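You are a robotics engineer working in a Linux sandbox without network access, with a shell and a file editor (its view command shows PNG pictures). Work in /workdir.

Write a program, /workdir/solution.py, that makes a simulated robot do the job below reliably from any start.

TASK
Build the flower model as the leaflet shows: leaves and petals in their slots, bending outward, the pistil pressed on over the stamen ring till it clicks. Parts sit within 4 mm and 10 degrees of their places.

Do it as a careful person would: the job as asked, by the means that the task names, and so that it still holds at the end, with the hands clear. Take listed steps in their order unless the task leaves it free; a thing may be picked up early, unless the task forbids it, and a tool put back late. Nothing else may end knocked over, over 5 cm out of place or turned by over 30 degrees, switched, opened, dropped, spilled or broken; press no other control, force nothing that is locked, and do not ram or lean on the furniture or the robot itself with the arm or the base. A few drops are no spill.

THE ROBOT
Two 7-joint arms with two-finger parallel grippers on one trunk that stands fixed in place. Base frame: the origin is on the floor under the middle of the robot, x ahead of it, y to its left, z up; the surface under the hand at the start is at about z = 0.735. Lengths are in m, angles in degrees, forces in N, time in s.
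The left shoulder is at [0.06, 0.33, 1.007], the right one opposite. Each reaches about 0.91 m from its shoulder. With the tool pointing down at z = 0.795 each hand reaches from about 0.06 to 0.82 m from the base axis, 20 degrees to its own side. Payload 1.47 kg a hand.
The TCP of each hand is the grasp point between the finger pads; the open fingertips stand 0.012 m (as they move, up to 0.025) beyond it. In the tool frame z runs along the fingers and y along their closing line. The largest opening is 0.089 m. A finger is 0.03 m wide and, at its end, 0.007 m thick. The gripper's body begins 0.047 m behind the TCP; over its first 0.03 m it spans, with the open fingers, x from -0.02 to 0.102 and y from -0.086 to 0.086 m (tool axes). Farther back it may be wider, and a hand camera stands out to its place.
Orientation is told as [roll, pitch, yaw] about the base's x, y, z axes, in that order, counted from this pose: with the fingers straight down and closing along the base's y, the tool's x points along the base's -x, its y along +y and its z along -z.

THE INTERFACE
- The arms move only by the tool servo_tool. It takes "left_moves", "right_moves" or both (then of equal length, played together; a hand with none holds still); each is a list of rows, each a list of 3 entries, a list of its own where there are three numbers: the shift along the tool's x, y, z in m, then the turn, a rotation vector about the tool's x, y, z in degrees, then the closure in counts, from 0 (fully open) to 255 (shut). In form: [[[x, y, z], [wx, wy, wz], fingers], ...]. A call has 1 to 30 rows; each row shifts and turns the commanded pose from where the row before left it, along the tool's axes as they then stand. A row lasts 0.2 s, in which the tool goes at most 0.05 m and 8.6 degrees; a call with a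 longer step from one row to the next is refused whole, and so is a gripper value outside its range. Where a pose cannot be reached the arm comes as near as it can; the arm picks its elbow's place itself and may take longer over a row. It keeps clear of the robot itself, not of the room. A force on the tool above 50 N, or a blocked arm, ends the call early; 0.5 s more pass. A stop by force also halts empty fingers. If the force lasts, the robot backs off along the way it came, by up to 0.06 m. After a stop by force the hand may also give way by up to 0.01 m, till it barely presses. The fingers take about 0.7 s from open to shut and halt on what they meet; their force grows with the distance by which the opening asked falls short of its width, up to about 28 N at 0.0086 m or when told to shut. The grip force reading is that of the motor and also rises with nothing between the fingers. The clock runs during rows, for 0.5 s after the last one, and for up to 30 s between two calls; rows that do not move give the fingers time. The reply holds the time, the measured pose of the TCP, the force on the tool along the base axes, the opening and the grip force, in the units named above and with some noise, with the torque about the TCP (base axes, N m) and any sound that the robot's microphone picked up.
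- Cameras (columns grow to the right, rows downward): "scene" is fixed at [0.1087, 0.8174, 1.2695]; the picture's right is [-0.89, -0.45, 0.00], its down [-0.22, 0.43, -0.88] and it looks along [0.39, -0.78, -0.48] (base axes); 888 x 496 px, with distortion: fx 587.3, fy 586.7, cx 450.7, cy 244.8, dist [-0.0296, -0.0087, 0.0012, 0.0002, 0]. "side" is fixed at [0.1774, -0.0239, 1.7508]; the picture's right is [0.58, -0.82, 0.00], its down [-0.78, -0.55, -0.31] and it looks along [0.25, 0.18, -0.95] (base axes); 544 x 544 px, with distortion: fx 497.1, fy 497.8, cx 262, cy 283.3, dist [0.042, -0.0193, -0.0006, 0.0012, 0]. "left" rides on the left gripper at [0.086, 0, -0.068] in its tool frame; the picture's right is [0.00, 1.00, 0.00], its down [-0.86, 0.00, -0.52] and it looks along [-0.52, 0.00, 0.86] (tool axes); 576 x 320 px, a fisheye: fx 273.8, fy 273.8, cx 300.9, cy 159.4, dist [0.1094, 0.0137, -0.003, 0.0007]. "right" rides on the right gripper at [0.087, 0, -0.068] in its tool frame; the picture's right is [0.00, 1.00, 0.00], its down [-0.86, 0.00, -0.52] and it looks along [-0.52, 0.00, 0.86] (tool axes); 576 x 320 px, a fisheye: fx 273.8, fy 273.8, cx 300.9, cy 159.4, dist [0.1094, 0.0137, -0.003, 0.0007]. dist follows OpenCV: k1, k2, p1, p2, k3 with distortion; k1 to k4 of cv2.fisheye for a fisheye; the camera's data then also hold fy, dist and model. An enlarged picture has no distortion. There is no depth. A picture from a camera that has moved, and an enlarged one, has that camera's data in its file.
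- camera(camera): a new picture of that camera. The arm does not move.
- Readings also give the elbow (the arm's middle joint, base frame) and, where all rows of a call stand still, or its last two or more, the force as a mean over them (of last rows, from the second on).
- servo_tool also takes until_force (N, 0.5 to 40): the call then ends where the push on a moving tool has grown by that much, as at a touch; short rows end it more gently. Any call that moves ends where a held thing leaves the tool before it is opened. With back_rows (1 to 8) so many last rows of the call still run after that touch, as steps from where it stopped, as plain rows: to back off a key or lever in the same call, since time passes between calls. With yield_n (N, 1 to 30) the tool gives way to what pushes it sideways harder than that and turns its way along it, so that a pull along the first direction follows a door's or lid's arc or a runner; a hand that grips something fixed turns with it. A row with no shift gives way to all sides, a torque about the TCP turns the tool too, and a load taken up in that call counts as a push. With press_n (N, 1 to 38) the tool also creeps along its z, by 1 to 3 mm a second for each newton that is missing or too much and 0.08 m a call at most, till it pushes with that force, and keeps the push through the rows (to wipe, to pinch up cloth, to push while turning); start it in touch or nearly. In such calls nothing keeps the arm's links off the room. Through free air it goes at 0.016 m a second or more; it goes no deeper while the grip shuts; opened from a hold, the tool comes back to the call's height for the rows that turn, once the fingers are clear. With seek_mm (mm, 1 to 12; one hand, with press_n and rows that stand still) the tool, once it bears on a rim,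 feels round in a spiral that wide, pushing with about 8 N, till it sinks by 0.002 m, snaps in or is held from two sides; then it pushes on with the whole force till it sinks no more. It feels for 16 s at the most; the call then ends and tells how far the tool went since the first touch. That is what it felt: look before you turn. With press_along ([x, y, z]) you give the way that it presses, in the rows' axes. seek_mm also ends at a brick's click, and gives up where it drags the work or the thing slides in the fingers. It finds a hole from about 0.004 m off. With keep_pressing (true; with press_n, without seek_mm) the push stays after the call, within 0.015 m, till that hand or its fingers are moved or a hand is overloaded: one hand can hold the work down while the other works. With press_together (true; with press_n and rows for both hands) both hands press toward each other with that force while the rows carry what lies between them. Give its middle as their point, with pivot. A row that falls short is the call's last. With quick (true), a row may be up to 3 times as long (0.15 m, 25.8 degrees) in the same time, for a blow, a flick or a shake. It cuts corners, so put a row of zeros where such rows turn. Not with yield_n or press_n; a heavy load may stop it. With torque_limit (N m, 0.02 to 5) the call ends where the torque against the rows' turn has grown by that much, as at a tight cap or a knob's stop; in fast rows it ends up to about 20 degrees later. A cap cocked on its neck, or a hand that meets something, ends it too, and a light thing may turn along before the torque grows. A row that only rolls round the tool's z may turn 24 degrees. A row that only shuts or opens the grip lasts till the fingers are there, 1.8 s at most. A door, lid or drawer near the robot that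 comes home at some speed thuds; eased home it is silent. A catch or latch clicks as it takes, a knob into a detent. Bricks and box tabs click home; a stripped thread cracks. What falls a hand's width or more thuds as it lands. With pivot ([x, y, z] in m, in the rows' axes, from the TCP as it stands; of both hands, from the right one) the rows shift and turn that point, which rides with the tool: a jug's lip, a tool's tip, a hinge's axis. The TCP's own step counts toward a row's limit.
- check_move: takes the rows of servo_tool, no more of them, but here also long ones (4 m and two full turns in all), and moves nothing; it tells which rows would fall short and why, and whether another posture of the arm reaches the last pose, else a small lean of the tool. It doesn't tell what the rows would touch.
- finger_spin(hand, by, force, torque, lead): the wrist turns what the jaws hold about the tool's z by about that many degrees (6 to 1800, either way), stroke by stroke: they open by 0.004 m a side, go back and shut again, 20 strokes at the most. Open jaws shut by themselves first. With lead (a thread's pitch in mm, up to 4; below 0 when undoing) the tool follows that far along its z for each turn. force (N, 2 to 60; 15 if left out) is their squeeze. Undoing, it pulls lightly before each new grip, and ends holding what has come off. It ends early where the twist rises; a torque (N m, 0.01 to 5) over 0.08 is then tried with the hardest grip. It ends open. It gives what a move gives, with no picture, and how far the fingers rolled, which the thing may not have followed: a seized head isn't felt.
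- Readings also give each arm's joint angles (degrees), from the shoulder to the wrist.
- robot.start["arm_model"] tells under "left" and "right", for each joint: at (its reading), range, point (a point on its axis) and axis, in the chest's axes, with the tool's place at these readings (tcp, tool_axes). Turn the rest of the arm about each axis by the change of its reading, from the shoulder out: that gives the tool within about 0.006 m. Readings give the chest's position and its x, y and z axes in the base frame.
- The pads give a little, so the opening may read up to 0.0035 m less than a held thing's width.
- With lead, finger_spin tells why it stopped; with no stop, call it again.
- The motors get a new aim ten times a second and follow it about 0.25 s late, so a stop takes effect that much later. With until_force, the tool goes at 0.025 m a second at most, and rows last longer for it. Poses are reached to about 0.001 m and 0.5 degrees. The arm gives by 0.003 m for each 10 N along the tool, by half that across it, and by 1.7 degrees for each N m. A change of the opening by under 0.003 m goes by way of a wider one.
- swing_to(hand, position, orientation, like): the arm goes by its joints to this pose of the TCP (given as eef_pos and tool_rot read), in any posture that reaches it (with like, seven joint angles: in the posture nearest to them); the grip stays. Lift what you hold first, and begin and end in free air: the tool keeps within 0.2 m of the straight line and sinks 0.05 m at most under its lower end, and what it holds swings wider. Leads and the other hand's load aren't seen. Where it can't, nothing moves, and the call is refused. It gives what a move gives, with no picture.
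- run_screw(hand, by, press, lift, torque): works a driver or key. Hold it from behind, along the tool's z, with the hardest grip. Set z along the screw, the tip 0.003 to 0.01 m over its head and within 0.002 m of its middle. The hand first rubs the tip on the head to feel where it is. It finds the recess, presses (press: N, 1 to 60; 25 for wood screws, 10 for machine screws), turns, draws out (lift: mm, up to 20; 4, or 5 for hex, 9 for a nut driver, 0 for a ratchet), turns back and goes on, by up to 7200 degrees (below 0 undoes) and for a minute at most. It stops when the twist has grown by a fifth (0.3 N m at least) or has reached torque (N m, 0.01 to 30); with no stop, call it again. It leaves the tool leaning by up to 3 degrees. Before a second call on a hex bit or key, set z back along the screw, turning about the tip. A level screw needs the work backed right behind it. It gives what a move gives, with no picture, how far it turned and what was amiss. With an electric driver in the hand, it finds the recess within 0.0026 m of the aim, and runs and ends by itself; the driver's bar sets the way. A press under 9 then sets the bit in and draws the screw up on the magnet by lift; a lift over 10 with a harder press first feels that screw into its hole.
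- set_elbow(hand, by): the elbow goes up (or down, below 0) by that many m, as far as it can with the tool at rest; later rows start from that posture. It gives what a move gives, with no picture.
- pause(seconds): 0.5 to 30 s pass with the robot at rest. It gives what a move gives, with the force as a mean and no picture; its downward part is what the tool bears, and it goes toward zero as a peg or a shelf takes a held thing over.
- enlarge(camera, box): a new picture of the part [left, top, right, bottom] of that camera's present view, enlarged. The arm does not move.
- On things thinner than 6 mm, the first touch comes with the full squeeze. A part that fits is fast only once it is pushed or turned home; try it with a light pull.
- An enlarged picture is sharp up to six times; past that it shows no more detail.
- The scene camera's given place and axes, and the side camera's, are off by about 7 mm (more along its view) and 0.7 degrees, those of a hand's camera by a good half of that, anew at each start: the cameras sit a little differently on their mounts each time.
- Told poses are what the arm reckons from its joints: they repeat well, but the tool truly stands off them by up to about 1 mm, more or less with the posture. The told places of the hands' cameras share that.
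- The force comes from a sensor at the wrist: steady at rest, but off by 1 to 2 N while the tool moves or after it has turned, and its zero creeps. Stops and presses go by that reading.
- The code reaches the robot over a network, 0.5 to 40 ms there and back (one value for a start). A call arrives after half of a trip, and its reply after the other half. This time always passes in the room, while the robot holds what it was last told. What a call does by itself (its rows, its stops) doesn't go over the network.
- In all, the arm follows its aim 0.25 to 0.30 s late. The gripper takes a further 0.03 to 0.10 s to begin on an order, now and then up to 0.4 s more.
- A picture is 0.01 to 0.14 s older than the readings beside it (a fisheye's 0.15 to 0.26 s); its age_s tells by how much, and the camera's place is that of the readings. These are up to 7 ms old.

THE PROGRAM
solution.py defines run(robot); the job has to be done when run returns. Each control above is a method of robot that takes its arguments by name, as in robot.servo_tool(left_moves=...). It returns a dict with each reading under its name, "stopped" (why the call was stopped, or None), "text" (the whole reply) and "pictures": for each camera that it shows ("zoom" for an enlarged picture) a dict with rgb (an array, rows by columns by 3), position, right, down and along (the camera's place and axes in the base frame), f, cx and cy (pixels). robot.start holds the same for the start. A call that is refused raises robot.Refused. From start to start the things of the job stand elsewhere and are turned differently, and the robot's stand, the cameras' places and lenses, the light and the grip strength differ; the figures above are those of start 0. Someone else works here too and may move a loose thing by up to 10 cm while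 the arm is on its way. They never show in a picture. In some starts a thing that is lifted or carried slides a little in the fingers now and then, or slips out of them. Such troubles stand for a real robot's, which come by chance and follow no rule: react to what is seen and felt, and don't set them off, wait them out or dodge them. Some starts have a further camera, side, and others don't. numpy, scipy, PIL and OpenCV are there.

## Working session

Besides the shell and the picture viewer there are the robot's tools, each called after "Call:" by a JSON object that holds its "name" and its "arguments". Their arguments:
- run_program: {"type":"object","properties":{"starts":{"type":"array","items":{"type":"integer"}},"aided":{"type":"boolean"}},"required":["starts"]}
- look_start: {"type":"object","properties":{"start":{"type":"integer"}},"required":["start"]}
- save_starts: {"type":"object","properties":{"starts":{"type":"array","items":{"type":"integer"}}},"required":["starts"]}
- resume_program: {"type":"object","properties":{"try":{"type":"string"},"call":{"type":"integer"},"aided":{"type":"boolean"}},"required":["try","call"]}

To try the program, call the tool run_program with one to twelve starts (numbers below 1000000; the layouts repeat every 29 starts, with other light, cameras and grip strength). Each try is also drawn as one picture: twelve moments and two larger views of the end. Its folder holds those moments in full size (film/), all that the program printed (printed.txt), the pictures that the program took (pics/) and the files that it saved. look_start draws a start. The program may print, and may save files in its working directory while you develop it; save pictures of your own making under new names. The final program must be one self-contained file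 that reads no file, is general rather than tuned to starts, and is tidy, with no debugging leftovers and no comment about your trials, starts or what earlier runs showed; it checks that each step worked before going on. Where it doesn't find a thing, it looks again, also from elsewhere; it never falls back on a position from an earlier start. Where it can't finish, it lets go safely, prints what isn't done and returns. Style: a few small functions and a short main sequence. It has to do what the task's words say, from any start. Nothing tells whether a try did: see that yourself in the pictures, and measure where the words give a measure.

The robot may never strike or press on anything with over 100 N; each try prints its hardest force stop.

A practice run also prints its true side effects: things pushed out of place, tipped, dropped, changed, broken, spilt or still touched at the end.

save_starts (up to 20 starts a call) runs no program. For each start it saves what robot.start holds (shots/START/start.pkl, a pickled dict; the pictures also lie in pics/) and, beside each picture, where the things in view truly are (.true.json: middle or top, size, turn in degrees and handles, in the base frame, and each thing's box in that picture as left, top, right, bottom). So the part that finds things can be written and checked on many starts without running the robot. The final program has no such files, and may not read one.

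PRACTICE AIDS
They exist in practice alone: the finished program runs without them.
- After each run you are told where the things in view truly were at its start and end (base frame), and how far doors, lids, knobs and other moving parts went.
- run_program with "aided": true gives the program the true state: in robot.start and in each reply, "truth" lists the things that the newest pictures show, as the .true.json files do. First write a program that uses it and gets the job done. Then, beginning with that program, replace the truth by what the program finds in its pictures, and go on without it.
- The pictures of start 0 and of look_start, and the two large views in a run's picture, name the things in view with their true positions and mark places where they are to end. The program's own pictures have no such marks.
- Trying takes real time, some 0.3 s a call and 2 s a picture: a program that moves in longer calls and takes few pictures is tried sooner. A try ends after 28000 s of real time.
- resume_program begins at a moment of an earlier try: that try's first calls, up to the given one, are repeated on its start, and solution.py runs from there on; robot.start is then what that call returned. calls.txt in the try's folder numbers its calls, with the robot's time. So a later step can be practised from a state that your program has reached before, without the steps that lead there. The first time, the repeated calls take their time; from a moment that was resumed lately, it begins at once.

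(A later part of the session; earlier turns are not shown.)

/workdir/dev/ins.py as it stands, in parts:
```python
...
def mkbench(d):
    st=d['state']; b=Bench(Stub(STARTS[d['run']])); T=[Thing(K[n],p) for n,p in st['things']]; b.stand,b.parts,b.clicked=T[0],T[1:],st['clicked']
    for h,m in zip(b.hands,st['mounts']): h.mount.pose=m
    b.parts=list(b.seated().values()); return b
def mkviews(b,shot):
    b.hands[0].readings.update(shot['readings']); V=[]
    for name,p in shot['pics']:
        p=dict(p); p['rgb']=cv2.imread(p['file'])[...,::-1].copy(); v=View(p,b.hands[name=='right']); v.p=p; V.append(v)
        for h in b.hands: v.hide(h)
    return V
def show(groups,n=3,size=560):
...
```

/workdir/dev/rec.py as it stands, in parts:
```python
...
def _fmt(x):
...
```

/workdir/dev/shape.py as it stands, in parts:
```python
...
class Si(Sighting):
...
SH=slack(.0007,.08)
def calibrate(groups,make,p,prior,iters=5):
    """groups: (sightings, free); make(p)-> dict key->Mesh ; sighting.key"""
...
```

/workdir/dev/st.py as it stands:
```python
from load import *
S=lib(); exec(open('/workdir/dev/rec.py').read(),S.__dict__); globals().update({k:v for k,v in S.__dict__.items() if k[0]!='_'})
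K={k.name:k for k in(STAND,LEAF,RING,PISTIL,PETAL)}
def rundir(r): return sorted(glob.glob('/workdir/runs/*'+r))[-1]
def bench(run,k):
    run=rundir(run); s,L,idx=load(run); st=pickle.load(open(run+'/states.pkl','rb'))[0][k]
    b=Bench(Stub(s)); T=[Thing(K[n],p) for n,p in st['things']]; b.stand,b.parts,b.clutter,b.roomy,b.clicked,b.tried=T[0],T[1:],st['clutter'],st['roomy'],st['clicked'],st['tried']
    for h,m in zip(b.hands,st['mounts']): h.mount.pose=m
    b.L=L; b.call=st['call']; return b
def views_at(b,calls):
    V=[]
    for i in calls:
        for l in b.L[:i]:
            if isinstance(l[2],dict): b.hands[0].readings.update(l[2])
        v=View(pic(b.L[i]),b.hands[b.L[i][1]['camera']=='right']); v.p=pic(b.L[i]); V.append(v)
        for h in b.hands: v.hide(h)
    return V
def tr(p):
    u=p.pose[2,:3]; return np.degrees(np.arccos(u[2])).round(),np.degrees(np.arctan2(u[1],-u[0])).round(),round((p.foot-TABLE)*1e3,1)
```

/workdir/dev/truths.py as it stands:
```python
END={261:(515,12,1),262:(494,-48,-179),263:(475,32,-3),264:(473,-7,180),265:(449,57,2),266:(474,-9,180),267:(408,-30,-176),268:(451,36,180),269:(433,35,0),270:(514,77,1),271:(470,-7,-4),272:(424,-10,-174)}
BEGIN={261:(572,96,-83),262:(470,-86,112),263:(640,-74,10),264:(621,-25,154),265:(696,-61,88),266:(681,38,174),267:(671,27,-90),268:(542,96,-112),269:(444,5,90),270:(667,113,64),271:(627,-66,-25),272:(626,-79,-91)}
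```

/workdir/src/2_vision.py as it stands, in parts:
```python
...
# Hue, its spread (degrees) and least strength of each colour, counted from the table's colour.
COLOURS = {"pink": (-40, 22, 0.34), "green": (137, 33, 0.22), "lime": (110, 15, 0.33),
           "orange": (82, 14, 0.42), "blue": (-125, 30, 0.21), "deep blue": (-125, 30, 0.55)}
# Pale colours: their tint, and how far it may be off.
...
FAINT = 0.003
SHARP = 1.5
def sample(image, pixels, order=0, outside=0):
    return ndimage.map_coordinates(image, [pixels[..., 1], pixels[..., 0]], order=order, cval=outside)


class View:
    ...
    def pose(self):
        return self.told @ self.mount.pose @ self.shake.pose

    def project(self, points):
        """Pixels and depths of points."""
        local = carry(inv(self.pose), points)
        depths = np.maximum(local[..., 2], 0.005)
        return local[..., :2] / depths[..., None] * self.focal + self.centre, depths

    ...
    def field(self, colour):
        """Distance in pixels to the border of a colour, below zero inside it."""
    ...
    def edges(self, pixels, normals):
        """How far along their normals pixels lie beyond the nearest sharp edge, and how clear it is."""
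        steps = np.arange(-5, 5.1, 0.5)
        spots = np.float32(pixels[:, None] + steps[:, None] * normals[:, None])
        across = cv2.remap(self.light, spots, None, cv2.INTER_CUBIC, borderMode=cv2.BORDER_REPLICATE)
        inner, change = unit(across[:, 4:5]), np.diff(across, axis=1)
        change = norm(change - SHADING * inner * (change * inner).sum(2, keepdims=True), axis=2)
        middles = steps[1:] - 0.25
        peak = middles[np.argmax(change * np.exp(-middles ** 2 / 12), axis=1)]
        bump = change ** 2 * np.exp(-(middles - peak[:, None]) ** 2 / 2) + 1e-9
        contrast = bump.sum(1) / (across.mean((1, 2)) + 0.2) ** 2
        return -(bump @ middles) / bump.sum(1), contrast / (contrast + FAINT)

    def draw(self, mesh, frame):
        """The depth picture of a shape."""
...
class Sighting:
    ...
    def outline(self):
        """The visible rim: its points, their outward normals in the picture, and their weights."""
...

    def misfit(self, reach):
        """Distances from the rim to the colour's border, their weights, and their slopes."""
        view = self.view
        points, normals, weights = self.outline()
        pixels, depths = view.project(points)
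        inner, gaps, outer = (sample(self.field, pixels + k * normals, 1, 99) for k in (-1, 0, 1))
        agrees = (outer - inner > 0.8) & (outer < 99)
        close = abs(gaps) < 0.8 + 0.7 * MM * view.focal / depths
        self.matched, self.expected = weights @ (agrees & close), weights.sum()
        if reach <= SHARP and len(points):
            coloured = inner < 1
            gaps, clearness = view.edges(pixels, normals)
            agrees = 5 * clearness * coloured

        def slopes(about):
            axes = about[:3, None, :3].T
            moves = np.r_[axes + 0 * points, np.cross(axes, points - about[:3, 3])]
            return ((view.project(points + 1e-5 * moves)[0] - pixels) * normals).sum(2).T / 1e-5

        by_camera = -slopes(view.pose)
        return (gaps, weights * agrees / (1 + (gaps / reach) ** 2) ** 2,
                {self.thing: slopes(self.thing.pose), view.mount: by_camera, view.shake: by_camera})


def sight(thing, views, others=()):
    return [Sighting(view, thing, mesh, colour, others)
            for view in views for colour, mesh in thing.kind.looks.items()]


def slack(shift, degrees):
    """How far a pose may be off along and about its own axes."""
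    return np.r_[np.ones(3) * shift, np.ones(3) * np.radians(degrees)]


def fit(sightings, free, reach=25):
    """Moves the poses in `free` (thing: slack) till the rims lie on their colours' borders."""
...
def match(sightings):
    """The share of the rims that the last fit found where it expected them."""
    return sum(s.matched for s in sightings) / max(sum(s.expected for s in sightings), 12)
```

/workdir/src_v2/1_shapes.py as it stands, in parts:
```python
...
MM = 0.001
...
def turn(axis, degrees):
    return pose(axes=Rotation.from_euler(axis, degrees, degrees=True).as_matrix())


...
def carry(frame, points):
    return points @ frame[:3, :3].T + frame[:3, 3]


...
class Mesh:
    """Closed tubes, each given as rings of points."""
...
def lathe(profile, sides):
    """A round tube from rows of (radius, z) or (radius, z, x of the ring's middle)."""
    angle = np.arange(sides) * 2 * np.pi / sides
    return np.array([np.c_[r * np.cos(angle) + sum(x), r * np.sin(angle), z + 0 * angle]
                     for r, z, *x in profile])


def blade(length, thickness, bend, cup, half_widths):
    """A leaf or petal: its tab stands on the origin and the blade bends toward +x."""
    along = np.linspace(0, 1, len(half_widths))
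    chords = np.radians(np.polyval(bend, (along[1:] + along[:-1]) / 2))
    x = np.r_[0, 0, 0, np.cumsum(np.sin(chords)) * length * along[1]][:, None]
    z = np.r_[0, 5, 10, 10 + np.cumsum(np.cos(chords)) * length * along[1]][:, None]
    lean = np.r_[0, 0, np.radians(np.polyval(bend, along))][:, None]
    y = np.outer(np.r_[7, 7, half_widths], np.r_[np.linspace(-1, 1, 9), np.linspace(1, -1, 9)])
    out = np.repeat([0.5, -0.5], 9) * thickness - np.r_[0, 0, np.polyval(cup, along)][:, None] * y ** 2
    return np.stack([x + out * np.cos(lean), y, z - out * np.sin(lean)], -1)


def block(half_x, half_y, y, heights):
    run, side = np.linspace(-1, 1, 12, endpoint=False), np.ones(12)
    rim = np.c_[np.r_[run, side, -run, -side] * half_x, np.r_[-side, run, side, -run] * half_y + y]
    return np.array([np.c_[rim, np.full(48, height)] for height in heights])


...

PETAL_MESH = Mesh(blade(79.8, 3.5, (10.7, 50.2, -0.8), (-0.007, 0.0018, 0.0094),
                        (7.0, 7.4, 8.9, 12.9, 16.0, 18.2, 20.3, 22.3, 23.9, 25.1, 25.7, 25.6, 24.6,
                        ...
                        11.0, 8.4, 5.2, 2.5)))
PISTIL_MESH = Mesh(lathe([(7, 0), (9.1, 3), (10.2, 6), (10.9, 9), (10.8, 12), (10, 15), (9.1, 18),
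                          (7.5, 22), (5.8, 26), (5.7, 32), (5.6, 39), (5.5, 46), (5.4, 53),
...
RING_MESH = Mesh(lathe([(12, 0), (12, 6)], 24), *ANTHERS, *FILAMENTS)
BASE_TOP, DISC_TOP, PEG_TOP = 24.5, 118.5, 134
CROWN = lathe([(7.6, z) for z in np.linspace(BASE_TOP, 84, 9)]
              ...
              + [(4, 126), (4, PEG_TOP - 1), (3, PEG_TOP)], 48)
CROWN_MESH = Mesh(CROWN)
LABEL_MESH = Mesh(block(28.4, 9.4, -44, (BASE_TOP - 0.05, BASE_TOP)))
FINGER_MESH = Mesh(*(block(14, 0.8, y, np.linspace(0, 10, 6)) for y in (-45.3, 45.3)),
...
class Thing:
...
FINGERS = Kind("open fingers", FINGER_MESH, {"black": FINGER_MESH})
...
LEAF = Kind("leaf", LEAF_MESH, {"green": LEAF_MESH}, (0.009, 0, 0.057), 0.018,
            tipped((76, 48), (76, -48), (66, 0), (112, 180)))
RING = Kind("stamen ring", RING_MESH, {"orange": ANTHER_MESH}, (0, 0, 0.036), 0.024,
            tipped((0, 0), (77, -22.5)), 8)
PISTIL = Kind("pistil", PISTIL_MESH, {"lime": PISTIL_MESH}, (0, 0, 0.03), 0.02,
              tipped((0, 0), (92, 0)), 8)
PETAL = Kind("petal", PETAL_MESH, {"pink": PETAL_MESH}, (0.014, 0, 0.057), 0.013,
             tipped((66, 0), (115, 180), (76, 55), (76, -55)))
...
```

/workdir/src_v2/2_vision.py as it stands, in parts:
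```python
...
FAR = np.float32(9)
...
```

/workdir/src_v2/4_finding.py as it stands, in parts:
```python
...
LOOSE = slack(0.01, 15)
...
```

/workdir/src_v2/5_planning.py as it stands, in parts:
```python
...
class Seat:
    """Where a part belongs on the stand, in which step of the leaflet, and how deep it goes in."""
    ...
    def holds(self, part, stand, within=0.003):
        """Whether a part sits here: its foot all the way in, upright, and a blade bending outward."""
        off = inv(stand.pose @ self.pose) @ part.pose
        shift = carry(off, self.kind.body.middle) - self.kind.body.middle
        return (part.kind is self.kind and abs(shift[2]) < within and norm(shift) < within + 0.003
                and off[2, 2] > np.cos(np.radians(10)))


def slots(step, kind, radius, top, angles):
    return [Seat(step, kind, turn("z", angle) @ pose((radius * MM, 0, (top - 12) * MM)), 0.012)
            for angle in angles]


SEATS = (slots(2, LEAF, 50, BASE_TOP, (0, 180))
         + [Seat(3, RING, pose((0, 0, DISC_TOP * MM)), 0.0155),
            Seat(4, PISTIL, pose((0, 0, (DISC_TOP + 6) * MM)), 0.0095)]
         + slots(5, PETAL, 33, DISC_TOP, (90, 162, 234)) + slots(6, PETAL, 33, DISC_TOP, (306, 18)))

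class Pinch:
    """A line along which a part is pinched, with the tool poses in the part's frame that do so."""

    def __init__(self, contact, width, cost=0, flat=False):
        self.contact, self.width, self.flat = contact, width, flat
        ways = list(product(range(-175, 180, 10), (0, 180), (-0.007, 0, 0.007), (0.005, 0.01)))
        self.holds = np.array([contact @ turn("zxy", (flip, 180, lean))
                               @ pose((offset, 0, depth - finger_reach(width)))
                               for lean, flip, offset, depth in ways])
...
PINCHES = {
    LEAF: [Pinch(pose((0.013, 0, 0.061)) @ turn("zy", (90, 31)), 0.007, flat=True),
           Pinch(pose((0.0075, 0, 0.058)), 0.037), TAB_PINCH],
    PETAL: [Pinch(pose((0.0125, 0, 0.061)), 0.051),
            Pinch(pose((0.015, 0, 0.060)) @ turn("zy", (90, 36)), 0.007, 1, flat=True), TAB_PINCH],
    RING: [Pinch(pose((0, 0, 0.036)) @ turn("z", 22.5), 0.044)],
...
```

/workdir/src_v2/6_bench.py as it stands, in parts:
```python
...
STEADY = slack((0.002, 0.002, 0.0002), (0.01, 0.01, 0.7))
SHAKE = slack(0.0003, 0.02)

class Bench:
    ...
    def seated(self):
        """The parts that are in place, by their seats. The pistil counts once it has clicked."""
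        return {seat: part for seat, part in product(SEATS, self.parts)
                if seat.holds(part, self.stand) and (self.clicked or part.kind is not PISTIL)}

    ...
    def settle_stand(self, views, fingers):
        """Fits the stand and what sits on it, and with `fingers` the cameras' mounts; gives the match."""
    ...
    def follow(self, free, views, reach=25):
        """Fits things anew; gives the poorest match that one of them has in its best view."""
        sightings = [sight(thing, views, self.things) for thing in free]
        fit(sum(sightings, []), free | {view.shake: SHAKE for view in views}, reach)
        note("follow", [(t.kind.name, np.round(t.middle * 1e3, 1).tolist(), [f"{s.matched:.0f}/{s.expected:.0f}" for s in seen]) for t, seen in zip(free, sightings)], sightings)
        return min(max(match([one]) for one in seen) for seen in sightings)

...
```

View /tmp/a.png

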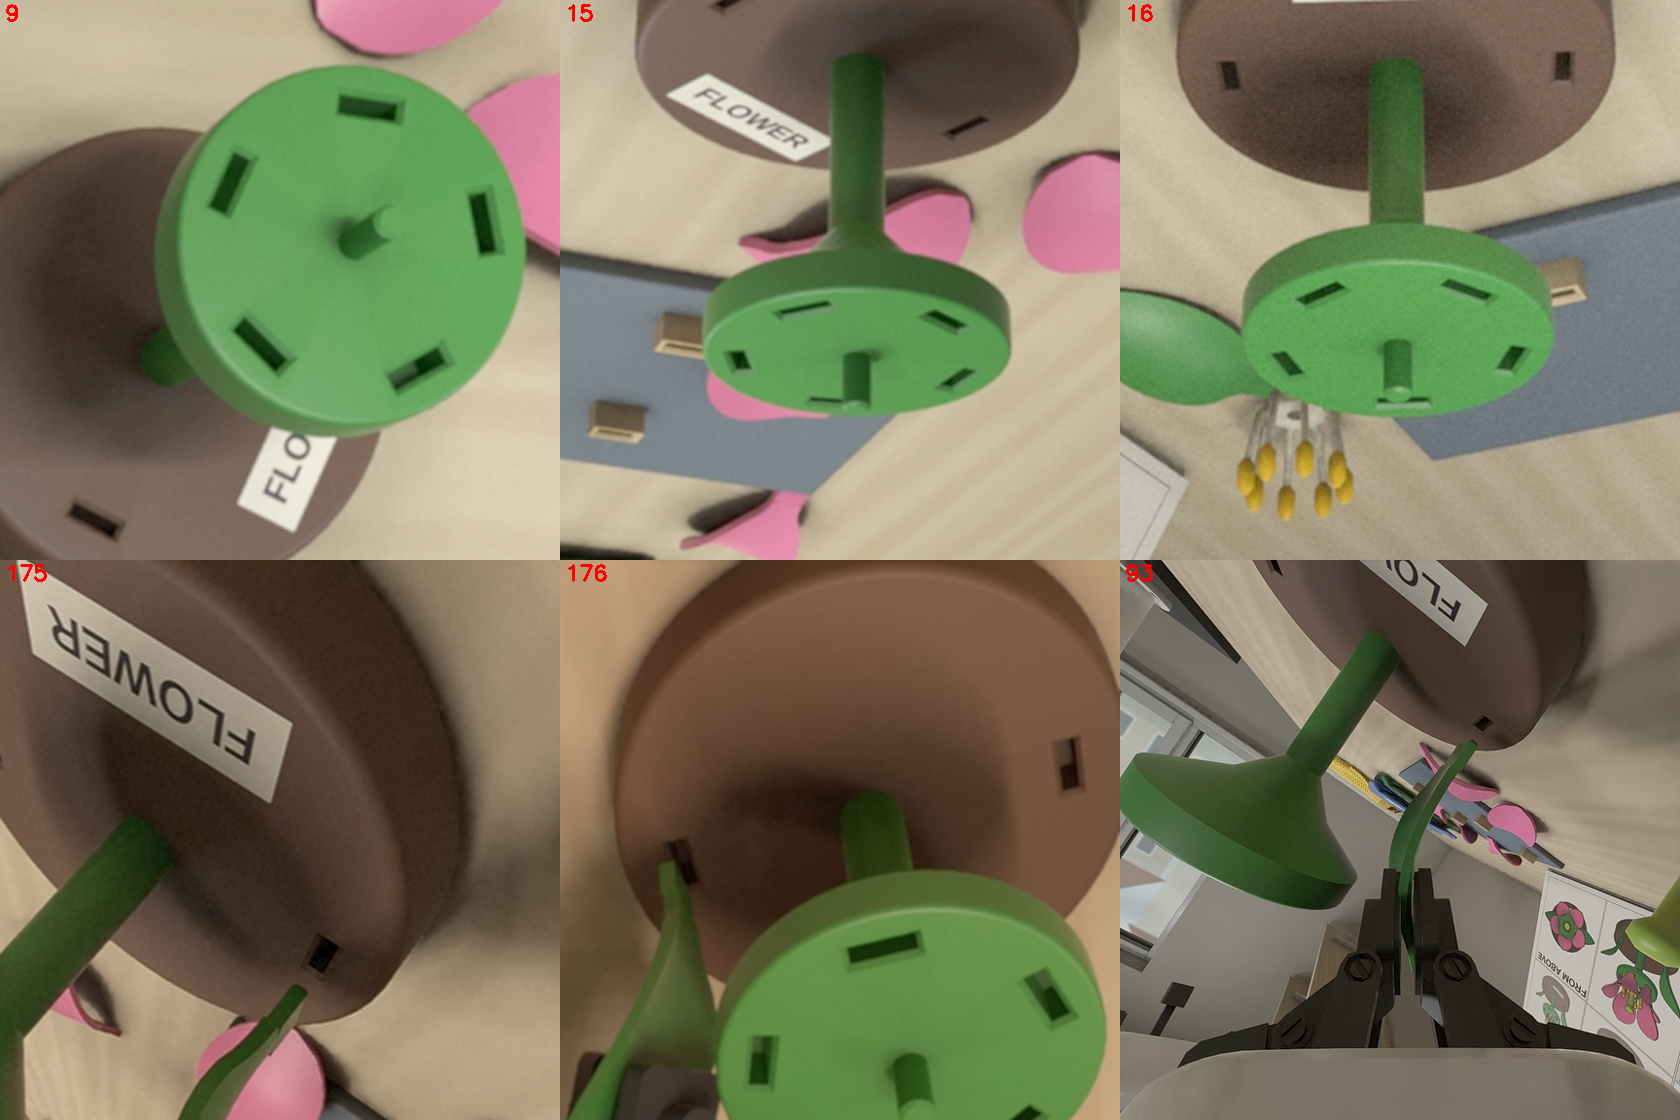

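```bash
cd /workdir && python - <<'E'
p='src/1_shapes.py'; s=open(p).read()
a=s.index('PETAL_MESH = Mesh('); b=s.index('PISTIL_MESH = ')
s=s[:a]+'''PETAL_MESH = Mesh(blade(77.4, (-17.2, 13.8, 57.6, 0), (-0.0079, 0.005, 0.0091),
                        (7.0, 7.6, 9.9, 13.7, 16.4, 18.6, 20.7, 22.5, 24.0, 25.1, 25.6, 25.5, 24.4,
                         22.2, 18.6, 13.2, 2.0)))
LEAF_MESH = Mesh(blade(94.5, (-101.3, 108.0, 33.9, 0), (0.0044, 0.0113),
                       (7.0, 7.6, 9.9, 13.5, 15.6, 17.0, 17.9, 18.3, 18.2, 17.7, 16.6, 15.0, 12.9,
                        10.5, 7.8, 4.9, 1.9)))
'''+s[b:]
s=s.replace("def blade(length, thickness, bend","def blade(length, bend").replace("np.r_[0, 5, 10, 10 + np","np.r_[0, 6, 12, 12 + np")
s=s.replace("np.repeat([0.5, -0.5], 9) * thickness - np.r_[0, 0, np.polyval(cup, along)][:, None] * y ** 2","np.repeat([1.9, -1.9], 9) - np.r_[0, 0, 0, np.polyval(cup, along[1:])][:, None] * y ** 2")
open(p,'w').write(s)
p='src/2_vision.py'; s=open(p).read()
s=s.replace('''"orange": (82, 14, 0.42), "blue"''','''"orange": (82, 14, 0.42), "brown": (5, 25, 0.13),
           "blue"''')
open(p,'w').write(s)
E
cd dev; cat > sh3.py <<'E'
from shape import *
def make(p):
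    rs,zb,z1,r2,z2,r3,z3,rd,f,rp,zp,lx,ly,lc,rb,rt,fp,z0=p
    q=np.radians([0,30,60,90])
    crown=lathe([(rs,z) for z in np.linspace(zb,z1,7)]+[(r2,z2),((r2+r3)/2,(z2+z3)/2),(r3,z3),(rd,z3+1),(rd,112)]+[(rd-f+f*np.cos(a),118.5-f+f*np.sin(a)) for a in q]+[(r,118.5) for r in(33,25,15,rp)]+[(rp,126),(rp,zp-1),(rp-1,zp)],48)
    pot=lathe([(rb,z0),((rb+rt)/2,(z0+zb-fp)/2)]+[(rt-fp+fp*np.cos(a),zb-fp+fp*np.sin(a)) for a in q]+[(r,zb) for r in(55,40,25)],48)
    return {'green':Mesh(crown),'white':Mesh(block(lx,ly,lc,(zb-.05,zb))),'brown':Mesh(pot)}
p0=np.array([7.6,24.5,84,19,94,42,105.5,43,2,4,134,28.4,9.4,-44,66,64,3,0]); M=make(p0)
G=[]
def add(b,V):
    s=[]
    for v in V:
        for c in M:
            x=Si(v,b.stand,M[c],c,b.things); x.key=c; s.append(x)
            if c!='green': x.range=np.minimum(x.range,cv2.erode(v.draw(M['green'],b.stand.pose),np.ones((5,5))))
        v.chroma=v.p=None
    free={b.stand:slack(.003,(.01,.01,3))}|{v.shake:SH for v in V}; fit(s,free,15); G.append((s,free))
    return s
for run in STARTS:
    b=bench(run,0); i=b.call; s=add(b,views_at(b,[i-8,i-7,i-2,i-1])); print([round(match(s[k::3]),2) for k in range(3)],end=' ')
    for d in [d for d in D if d['run']==run and d['tries']][:1]:
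        b=mkbench(d); t=d['tries'][0]; V=mkviews(b,t['hover']); seat=SEATS[d['seat']]; b.parts.append(Thing(seat.kind,b.stand.pose@seat.pose@t['hp'])); s=add(b,V); print([round(match(s[k::3]),2) for k in range(3)])
p=calibrate(G,make,p0,[2]*18,12); print(dict(zip('rs,zb,z1,r2,z2,r3,z3,rd,f,rp,zp,lx,ly,lc,rb,rt,fp,z0'.split(','),p.round(2).tolist())))
print(np.mean([g[0][0].thing.pose[2,3] for g in G]))
E
OMP_NUM_THREADS=1 python sh3.py
```

```text
[np.float64(0.97), np.float64(1.0), np.float64(0.36)] [np.float64(0.96), np.float64(1.0), np.float64(0.39)]
[np.float64(0.97), np.float64(0.99), np.float64(0.35)] [np.float64(0.94), np.float64(0.89), np.float64(0.18)]
[np.float64(0.98), np.float64(1.0), np.float64(0.36)] [np.float64(0.96), np.float64(1.0), np.float64(0.21)]
[np.float64(0.98), np.float64(1.0), np.float64(0.39)] [np.float64(0.93), np.float64(0.45), np.float64(0.52)]
[np.float64(0.99), np.float64(0.99), np.float64(0.36)] [np.float64(0.9), np.float64(0.96), np.float64(0.19)]
[np.float64(0.97), np.float64(0.99), np.float64(0.4)] [np.float64(0.98), np.float64(0.99), np.float64(0.41)]
[np.float64(0.97), np.float64(1.0), np.float64(0.36)] [np.float64(1.0), np.float64(1.0), np.float64(0.44)]
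[np.float64(0.98), np.float64(1.0), np.float64(0.41)] [np.float64(0.92), np.float64(1.0), np.float64(0.45)]
[np.float64(1.0), np.float64(0.99), np.float64(0.38)] [np.float64(0.95), np.float64(0.98), np.float64(0.48)]
[np.float64(0.99), np.float64(0.99), np.float64(0.36)] [np.float64(0.95), np.float64(1.0), np.float64(0.39)]
[np.float64(0.99), np.float64(1.0), np.float64(0.42)] [np.float64(0.93), np.float64(0.8), np.float64(0.34)]
[np.float64(0.99), np.float64(1.0), np.float64(0.46)] [np.float64(0.93), np.float64(1.0), np.float64(0.47)]
  cost 0.2979  cost 0.1857  cost 0.0952  cost 0.0784  cost 0.0661  cost 0.0635  cost 0.063  cost 0.0629  cost 0.0632  cost 0.0628  cost 0.0625  cost 0.0625
{'rs': 7.86, 'zb': 24.84, 'z1': 80.66, 'r2': 19.92, 'z2': 94.72, 'r3': 40.68, 'z3': 105.63, 'rd': 42.94, 'f': 1.11, 'rp': 3.81, 'zp': 134.86, 'lx': 28.06, 'ly': 9.07, 'lc': -43.95, 'rb': 65.82, 'rt': 66.07, 'fp': 3.41, 'z0': 1.13}
0.7350909385097001
```

```bash
cd /workdir && python - <<'E'
p='src/1_shapes.py'; s=open(p).read()
a=s.index('BASE_TOP, DISC_TOP'); b=s.index('CROWN_MESH = ')
s=s[:a]+'''BASE_TOP, DISC_TOP, PEG_TOP = 24.8, 118.5, 134.8
CROWN = lathe([(7.9, z) for z in np.linspace(BASE_TOP, 80.7, 8)]
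              + [(13.9, 87.7), (19.9, 94.7), (26.8, 98.3), (33.8, 102), (40.7, 105.6), (43, 106.6)]
              + [(43, 112), (43, 117.4), (42.6, 118.2)] + [(r, DISC_TOP) for r in (41.8, 33, 25, 15, 3.9)]
              + [(3.9, 126), (3.9, PEG_TOP - 1), (2.9, PEG_TOP)], 48)
'''+s[b:]
s=s.replace("block(28.4, 9.4, -44,","block(28, 9, -44,")
open(p,'w').write(s)
p='src/6_bench.py'; s=open(p).read()
s=s.replace("SHAKE = slack(0.0003, 0.02)","SHAKE = slack(0.0007, 0.08)")
open(p,'w').write(s)
E
cd dev; cat > sh4.py <<'E'
from ins import *
from truths import *
R={}
for run in STARTS:
    b=bench(run,0); i=b.call
    for h in b.hands: h.mount.pose=np.eye(4)
    F=[]
    for h,j in zip(b.hands,(7,8)):
        v=views_at(b,[j])[0]; v.range[:]=FAR; s=sight(Thing(FINGERS,h.pose),[v]); fit(s,{h.mount:slack(.005,.3)},60); F+=s
    b.parts=[]; V=views_at(b,[i-8,i-7,i-2,i-1]); b.settle_stand(V,F); M=[h.mount.pose for h in b.hands]; n=int(run[-3:])
    print(run,(b.stand.pose[:3,3]*1e3-(*BEGIN[n][:2],735)).round(1),*map(S._fmt,M),'shake',np.array([norm(v.shake.pose[:3,3]) for v in V])*1e3, round(match(F),2))
    b=bench(run,-1); i=b.call
    for h,m in zip(b.hands,M): h.mount.pose=m
    E=[j for j in range(i) if b.L[j][0]=='enlarge'][-4:]; seated=b.seated(); b.parts=list(seated.values()); b.settle_stand(views_at(b,E),[])
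    for s,p in seated.items():
        o=inv(b.stand.pose@s.pose)@p.pose; m=p.kind.body.middle
        R.setdefault(p.kind.name,[]).append(np.r_[(carry(o,m)-m)*1e3,np.degrees([-o[1,2],o[0,2],o[1,0]]),o[:3,3]*1e3])
for k,v in R.items(): print(k,len(v),np.median(v,0),np.std(v,0))
E
OMP_NUM_THREADS=1 python sh4.py
```

```text
012_start261 [-0.5  0.  -0.1] [0.1, -0.8, -9.1][0.2, -0.1, -0.4] [-2.4, 0.1, -3.9][-0.4, 0.1, -0.3] shake [0.49 0.81 0.64 0.14] 0.63
012_start262 [-0.4 -1.1  0.6] [-0.8, 1.2, -2.3][-0.1, -0.7, 0.1] [-1.2, -5.3, 3.5][-0.4, 0.2, 0.2] shake [0.45 0.76 1.24 0.64] 0.6
012_start263 [-0.  -0.   1.4] [-2.9, -0.3, -1.6][-0.1, -0.4, 0.1] [0.6, 0.8, 3.1][0.2, 0.1, -0.0] shake [0.67 0.79 0.47 0.82] 0.58
012_start264 [ 0.1  0.6 -0.5] [-1.9, 4.5, 6.6][0.2, 0.3, 0.3] [3.0, 5.5, -4.5][-0.1, -0.4, -0.2] shake [0.59 0.73 0.44 0.7 ] 0.62
012_start265 [-0.6  0.3 -0.4] [1.6, -0.4, -1.0][-0.1, 0.1, 0.1] [-4.8, -3.4, 1.5][-0.1, -0.1, 0.0] shake [0.24 0.27 0.61 0.52] 0.6
012_start266 [0.6 0.2 0.6] [-2.2, -0.8, -8.6][-0.2, -0.3, -0.0] [-0.9, -1.7, -0.9][0.0, -0.0, -0.0] shake [0.68 1.03 0.79 0.56] 0.6
012_start267 [-0.7 -0.1  0.2] [2.1, -2.2, -0.6][-0.2, 0.2, 0.1] [-4.3, 1.3, -2.3][-0.4, -0.3, 0.1] shake [0.96 0.45 0.6  0.6 ] 0.61
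012_start268 [0.8 0.1 0.6] [-0.3, -0.6, -5.7][-0.3, -0.1, -0.1] [-3.6, 2.2, -3.7][0.2, 0.2, 0.4] shake [0.39 0.8  0.62 0.43] 0.63
012_start269 [ 0.  -0.7 -0.6] [-2.4, -1.6, -9.5][0.1, 0.7, -0.4] [1.4, 0.8, -1.9][0.0, -0.2, 0.0] shake [0.39 0.58 0.6  1.11] 0.63
012_start270 [0.7 0.6 1.2] [-2.8, 0.6, -6.0][0.3, -0.2, 0.2] [-1.0, -2.9, -1.4][-0.0, 0.1, 0.2] shake [0.83 0.34 1.22 0.75] 0.6
012_start271 [1.  0.6 0.2] [2.3, -0.0, 5.3][-0.2, -0.5, -0.2] [-1.8, 7.2, 4.8][0.0, 0.2, 0.2] shake [0.67 1.15 0.6  0.83] 0.6
012_start272 [-0.2  1.  -0.1] [0.7, 1.5, -8.4][-0.3, 0.0, 0.2] [-3.5, 2.6, -1.6][-0.6, -0.4, 0.4] shake [0.15 0.43 0.59 0.64] 0.62
leaf 18 [ 1.53 -0.05 -0.18  0.03  1.6  -0.03  0.16  0.06  0.44] [0.15 0.4  0.55 0.51 0.23 0.15 0.16 0.27 0.6 ]
stamen ring 7 [ -0.06  -0.26   0.82  -0.31   0.02 -40.46  -0.13  -0.33   0.82] [ 0.22  0.34  0.35  0.12  0.14 23.62  0.22  0.36  0.35]
pistil 7 [-0.01 -0.37  2.04  0.08  0.   -0.78 -0.07 -0.41  2.04] [ 0.13  0.24  0.31  0.14  0.1  41.44  0.12  0.25  0.31]
petal 33 [ 1.23  0.52  0.8  -0.02  1.96  0.02 -0.15  0.06  1.45] [0.56 1.02 0.46 1.72 0.17 0.23 0.58 0.58 0.47]
```

```bash
cd /workdir && python - <<'E'
p='src/5_planning.py'; s=open(p).read()
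a=s.index('def slots('); b=s.index('class Pinch')
s=s[:a]+'''def slots(step, kind, radius, height, angles):
    return [Seat(step, kind, turn("z", angle) @ pose((radius, 0, height)) @ turn("y", 1.8), 0.0115)
            for angle in angles]


SEATS = [*slots(2, LEAF, 0.05, 0.0132, (0, 180)),
         Seat(3, RING, pose((0, 0, 0.1193)), 0.0155), Seat(4, PISTIL, pose((0, 0, 0.1265)), 0.0085),
         *slots(5, PETAL, 0.033, 0.108, (90, 162, 234)), *slots(6, PETAL, 0.033, 0.108, (306, 18))]


'''+s[b:]
open(p,'w').write(s)
E
cd dev; cat > i2.py <<'E'
from ins import *
out=[]
for d in D[int(sys.argv[1])::2]:
    if d['seat'] in(2,3) or not d['tries']: continue
    b=mkbench(d); seat=SEATS[d['seat']]; kind=seat.kind; hand=b.hands[d['hand']]
    V=mkviews(b,d['gate']); pin=[p for p in PINCHES[kind] if p.width==d['w']][0]
    hold=pin.holds[list(product(range(-175, 180, 10), (0, 180), (-7, 0, 7), (5, 10))).index(d['way'])]
    part=Thing(kind,hand.pose@inv(hold)); b.parts.append(part); m=[b.follow({part:LOOSE},V,50)]; H=[inv(hand.pose)@part.pose]
    t=d['tries'][0]
    for k in('hover','sits'):
        V=mkviews(b,t[k]); part.pose=hand.pose@H[-1]; pred=inv(b.stand.pose@seat.pose)@part.pose
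        m.append(b.follow({part:slack(.004,4),b.stand:STEADY},V,20)); H.append(inv(hand.pose)@part.pose)
    o=inv(b.stand.pose@seat.pose)@part.pose; f=lambda v:' '.join(f'{x:.1f}' for x in v*1e3)
    ih=inv(pin.contact)@hold@H[1]@pin.contact
    print(kind.name[0],d['run'][-3:],t['hover']['call'],*d['way'][:2],'m',int(min(m)*100),'| g-h',f((inv(H[0])@H[1])[:3,3]),'| pred',f(pred[:3,3]),'| seen',f(o[:3,3]), ('| ih '+' '.join(f'{x:.0f}' for x in np.r_[ih[:3,3]*1e3,Rotation.from_matrix(ih[:3,:3]).as_rotvec(True)]))*pin.flat)
E
export OMP_NUM_THREADS=1; (python i2.py 0 > a.txt 2>&1 & python i2.py 1 > b.txt 2>&1; wait); cat a.txt b.txt | sort
```

```text
                ~^^^
                ~^^^
    V=mkviews(b,t[k]); part.pose=hand.pose@H[-1]; pred=inv(b.stand.pose@seat.pose)@part.pose
    V=mkviews(b,t[k]); part.pose=hand.pose@H[-1]; pred=inv(b.stand.pose@seat.pose)@part.pose
  File "/workdir/dev/i2.py", line 11, in <module>
  File "/workdir/dev/i2.py", line 11, in <module>
KeyError: 'sits'
KeyError: 'sits'
Traceback (most recent call last):
Traceback (most recent call last):
l 261 288 35 0 m 100 | g-h -0.7 1.6 0.9 | pred -0.9 0.2 0.1 | seen 0.3 0.0 -0.6 | ih -9 1 1 -5 3 -13
l 261 380 65 0 m 95 | g-h -0.1 -0.0 0.3 | pred 0.4 0.0 0.0 | seen 0.3 -0.8 -0.1 | ih -4 1 1 -4 -5 -8
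l 261 67 35 0 m 95 | g-h 0.3 0.7 0.6 | pred -0.0 0.1 -0.3 | seen -0.2 -1.0 -0.3 | ih -2 -1 0 -6 1 -2
l 262 138 65 0 m 96 | g-h -0.1 0.4 0.5 | pred -1.3 -0.8 10.6 | seen -1.2 -1.0 10.5 | ih -1 2 -2 -6 -9 -9
l 262 65 65 0 m 94 | g-h -0.6 2.5 0.4 | pred 0.0 0.1 -0.4 | seen -0.1 -0.6 -0.3 | ih -3 2 -2 -6 -3 -7
l 263 270 -5 180 m 95 | g-h -0.5 0.3 0.7 | pred 1.2 -4.7 11.9 | seen 0.2 -5.3 12.2 
l 263 360 -65 180 m 94 | g-h 0.0 -0.2 0.7 | pred -1.6 2.9 11.4 | seen -1.7 2.7 11.0 | ih 2 1 -1 -6 2 6
l 263 457 -55 180 m 100 | g-h 0.3 -0.7 -0.0 | pred 0.4 2.6 11.7 | seen 0.3 2.7 10.9 | ih 3 1 1 -4 12 8
l 264 160 65 0 m 98 | g-h 0.1 0.1 0.2 | pred 0.5 -0.2 0.1 | seen 0.1 -0.6 -0.6 | ih -3 1 -1 -6 -8 -9
l 264 358 65 0 m 90 | g-h -0.3 0.4 -0.2 | pred -3.1 -3.8 11.6 | seen -3.3 -4.0 11.6 | ih -3 1 -2 -5 -2 -7
l 265 251 35 0 m 99 | g-h 0.3 1.2 0.5 | pred 1.5 7.3 11.7 | seen 1.4 6.6 12.0 | ih -5 -0 1 -6 3 -3
l 265 363 55 0 m 99 | g-h -0.0 0.4 0.4 | pred 0.0 0.8 -0.1 | seen -0.1 -0.3 -0.2 | ih -1 1 1 -4 -9 -5
l 266 204 -5 180 m 66 | g-h 1.2 0.2 1.2 | pred -0.2 -0.3 0.3 | seen 1.1 0.3 0.1 
l 267 269 65 0 m 99 | g-h -0.3 1.4 0.8 | pred -3.1 -3.6 12.2 | seen -2.9 -3.1 11.7 | ih -3 2 -2 -5 -4 -6
l 267 586 -35 180 m 99 | g-h 0.4 0.7 0.4 | pred -1.4 1.6 10.2 | seen -1.2 0.8 9.9 | ih 5 -1 1 -5 4 5
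l 268 327 65 180 m 100 | g-h -0.1 -1.8 1.1 | pred -3.8 -9.2 11.9 | seen -4.0 -9.0 12.0 | ih -3 1 0 -6 -1 -6
l 269 357 -35 180 m 91 | g-h -0.4 0.8 0.3 | pred 0.2 -0.3 -0.1 | seen 0.3 -0.0 -0.2 | ih 9 2 2 -6 -6 13
l 269 97 65 0 m 99 | g-h -0.0 2.6 -0.4 | pred 0.6 0.3 -0.2 | seen 0.2 -0.2 -0.4 | ih -4 1 0 -5 -4 -9
l 270 156 35 0 m 95 | g-h 0.2 0.5 0.8 | pred 0.8 0.5 0.1 | seen 0.5 0.6 -0.3 | ih -4 -0 1 -7 -3 -2
p 261 505 -35 0 m 76 | g-h -0.5 0.2 0.9 | pred -0.3 0.0 -0.8 | seen -0.2 0.3 -1.0 
p 261 546 -55 0 m 78 | g-h -0.3 -0.0 -0.4 | pred -0.3 -0.5 -0.9 | seen 0.1 -0.3 -0.9 
p 261 619 -55 0 m 84 | g-h 4.0 0.9 1.6 | pred 0.2 0.1 12.4 | seen -3.8 -0.8 11.3 
p 261 708 -55 0 m 100 | g-h 0.0 -0.2 -0.3 | pred -3.1 -0.3 11.2 | seen -3.8 -0.5 11.3 
p 261 799 -5 180 m 77 | g-h -0.3 -0.3 -0.4 | pred -0.0 -0.1 -0.8 | seen 0.3 0.0 -1.2 
p 261 872 -5 180 m 100 | g-h -0.1 -0.2 0.4 | pred -1.1 -1.3 9.8 | seen -1.1 -1.5 9.8 
p 261 964 -45 0 m 69 | g-h -0.6 0.5 -0.4 | pred -0.4 -0.0 -1.2 | seen -0.8 0.4 -1.5 
p 262 270 -25 0 m 84 | g-h 0.5 -0.4 0.8 | pred 0.3 1.2 9.8 | seen -1.0 1.0 9.9 
p 262 441 -35 0 m 78 | g-h -0.4 0.3 0.3 | pred 0.3 -0.1 -1.5 | seen 0.4 -0.2 -1.3 
p 262 514 -55 0 m 80 | g-h 0.8 0.4 0.3 | pred -1.3 -0.5 -0.5 | seen -0.4 -0.2 -0.9 
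p 262 619 -45 0 m 97 | g-h -0.2 -0.2 0.9 | pred -4.1 -1.3 11.2 | seen -4.8 -1.4 10.9 
p 262 708 -5 180 m 90 | g-h 0.3 -0.2 0.3 | pred -0.9 0.3 -0.9 | seen 0.1 0.1 -0.9 
p 262 813 -45 0 m 77 | g-h 2.8 1.5 3.3 | pred -1.7 -0.6 13.7 | seen -4.4 -1.6 11.5 
p 262 902 -45 0 m 88 | g-h 4.3 2.4 4.5 | pred -1.6 0.2 14.4 | seen -5.4 -1.7 11.3 
p 262 991 -35 180 m 77 | g-h -0.6 0.1 0.9 | pred -0.2 0.1 -1.1 | seen -0.0 0.1 -1.2 
p 265 1047 -5 180 m 42 | g-h -0.1 0.8 -0.4 | pred -0.8 -1.0 10.0 | seen 2.2 -0.4 10.0 
p 265 1195 -45 0 m 81 | g-h -0.4 -0.0 -0.6 | pred -3.1 -0.1 10.6 | seen 1.0 1.7 12.5 
p 265 1357 -45 0 m 97 | g-h 0.5 0.8 0.8 | pred 0.9 0.6 -0.2 | seen 0.5 0.4 -0.6 
p 265 965 -35 0 m 87 | g-h -0.0 -0.6 0.2 | pred -0.1 0.2 -0.9 | seen 0.0 0.6 -1.1 
p 266 444 -45 180 m 100 | g-h 0.5 -0.9 0.6 | pred 0.8 0.4 -0.6 | seen 1.3 0.6 -1.2 
p 266 602 -45 0 m 98 | g-h 0.7 0.2 1.0 | pred -0.0 -0.5 -0.2 | seen 0.3 -0.4 -0.4 
p 266 905 -45 0 m 88 | g-h -0.5 0.2 0.2 | pred 0.5 0.1 -1.0 | seen 0.1 -0.0 -1.1 
p 267 802 -25 180 m 78 | g-h -0.1 0.2 0.7 | pred 0.1 0.3 -1.0 | seen 0.3 -0.2 -0.8 
p 267 884 -45 0 m 92 | g-h -1.0 -2.3 -0.5 | pred -0.0 0.0 -0.8 | seen 0.1 -0.6 -0.5 
p 269 521 -55 0 m 99 | g-h -0.4 -0.2 0.5 | pred -2.5 0.4 11.0 | seen -3.3 0.1 11.3 
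p 269 611 -35 180 m 94 | g-h -0.1 0.3 0.1 | pred -0.0 0.3 -1.0 | seen 0.2 0.6 -1.2 
```

```bash
cd /workdir/dev; sed -i "s/if d\['seat'\] in(2,3) or not d\['tries'\]: continue/if d['seat'] in(2,3) or not d['tries'] or 'sits' not in d['tries'][0] or SEATS[d['seat']].kind.name[0] not in sys.argv[2]: continue/" i2.py; cat > i1.py <<'E'
from ins import *
G=[]
for run,call in (('261',619),('262',902),('265',1047)):
  for d in D:
    for t in d['tries']:
      if d['run'].endswith(run) and t['hover']['call']==call:
        b=mkbench(d); V=mkviews(b,t['hover']); seat=SEATS[d['seat']]; part=Thing(seat.kind,b.stand.pose@seat.pose@turn('y',-1.8)@pose((0,0,-.0015))@t['hp']); b.parts.append(part)
        sp,ss=sight(part,V,b.things),sight(b.stand,V,b.things)
        fit(sp+ss,{part:slack(.004,4),b.stand:STEADY}|{v.shake:slack(.0007,.08) for v in V},15)
        print(run,t['left'],S._fmt(inv(b.stand.pose@seat.pose)@part.pose),[f"{s.matched:.0f}/{s.expected:.0f}" for s in sp+ss],[S._fmt(v.shake.pose) for v in V])
        for v in V: v.p['rgb'][abs(v.field('pink'))<.4]=(255,255,0)
        G+=[([s for s in sp+ss if s.view is v],part.middle,.055) for v in V]
show(G[::2]+G[1::2],size=500)
E
OMP_NUM_THREADS=1 python i1.py
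```

```text
261 14.1 [3.4, 3.1, 24.1][0.6, -6.4, -0.2] ['25/28', '18/21', '12/12', '4/4', '65/65', '13/14'] ['[-0.8, 0.3, 0.5][-0.0, -0.0, -0.0]', '[0.6, -0.0, -0.1][-0.1, 0.0, 0.0]']
262 16.0 [6.3, 2.3, 27.5][2.3, -7.7, -1.1] ['24/27', '15/17', '4/4', '0/0', '43/43', '22/22'] ['[0.4, -0.0, -0.7][-0.0, -0.0, 0.0]', '[-0.3, 0.3, -0.6][-0.0, -0.0, -0.0]']
265 11.4 [0.3, 1.5, 22.4][0.8, -2.9, 1.1] ['10/21', '19/28', '40/43', '17/17', '24/27', '0/0'] ['[-1.0, 0.3, 0.4][0.1, -0.0, 0.1]', '[-0.0, -0.8, -0.5][0.1, 0.0, 0.0]']
```

View /tmp/a.png

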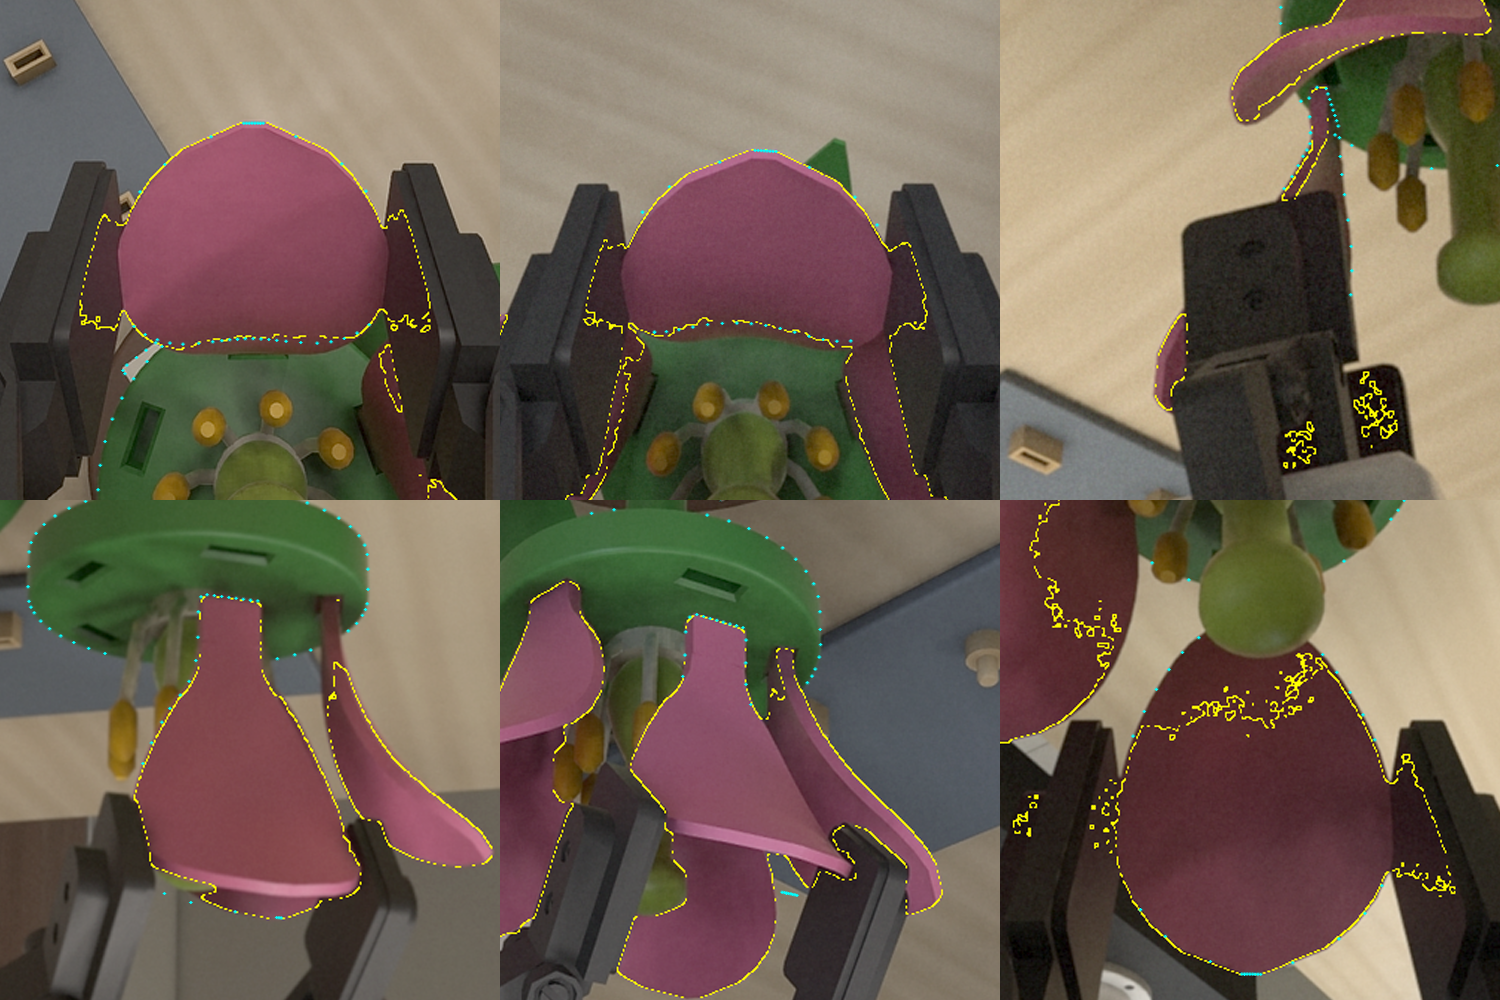

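```bash
cd /workdir && python - <<'E'
p='src/2_vision.py'; s=open(p).read()
s=s.replace('''"pink": (-40, 22, 0.34)''','''"pink": (-30, 35, 0.28)''').replace(''' "brown": (5, 25, 0.13),
           "blue"''',''' "blue"''')
a=s.index('    def misfit('); b=s.index('        def slopes(')
s=s[:a]+'''    def misfit(self, reach):
        """Distances from the rim to the edges in the picture, their weights, and their slopes.

        From afar the border of the colour leads to the edges; from close by the nearest edge counts.
        """
        view = self.view
        points, normals, lengths = self.outline()
        pixels, depths = view.project(points)
        inner, border, outer = (sample(self.field, pixels + k * normals, 1, 99) for k in (-1, 0, 1))
        agrees = (outer - inner > 0.8) & (outer < 99)
        if reach <= SHARP:
            border, agrees = 0 * border, 5
        beyond, clearness = view.edges(pixels - border[:, None] * normals, normals)
        gaps = border + beyond
        close = (abs(gaps) < 1 + 0.3 * MM * view.focal / depths) & (clearness > 0.3) & (inner < 2)
        self.matched, self.expected = lengths @ close, lengths.sum()

'''+s[b:]
s=s.replace("weights * agrees / (1","lengths * clearness * agrees / (1")
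s=s.replace("contrast / (contrast + FAINT)","contrast ** 2 / (contrast ** 2 + FAINT ** 2)")
s=s.replace('''        steps = np.arange(-5, 5.1, 0.5)
''','''        if not len(pixels):
            return np.zeros((2, 0))
        steps = np.arange(-5, 5.1, 0.5)
''')
open(p,'w').write(s)
E
cd dev; cat > i3.py <<'E'
from ins import *
A=[];B=[]
for d in D[::4]:
    if not d['tries']: continue
    t=d['tries'][0]; b=mkbench(d); V=mkviews(b,t['hover']); seat=SEATS[d['seat']]; part=Thing(seat.kind,b.stand.pose@seat.pose@t['hp']); b.parts.append(part)
    sp=sight(part,V,b.things); fit(sp,{part:slack(.004,4)},15)
    for s in sp:
        P,n,w=s.outline(); px=s.view.project(P)[0]
        for X,k in((A,0),(B,-11)):
            c=s.view.edges(px+k*n,n)[1]; X+=list(S.FAINT*np.sqrt(c/(1-c+1e-9)))
for X in(A,B): print(np.percentile(X,[2,5,10,25,50,75,90])*1e3)
E
OMP_NUM_THREADS=1 python i3.py
```

```text
[  3.49   5.66   7.44  12.82  25.05  53.88 112.35]
[ 0.03  0.05  0.09  0.24  0.77  3.47 12.96]
```

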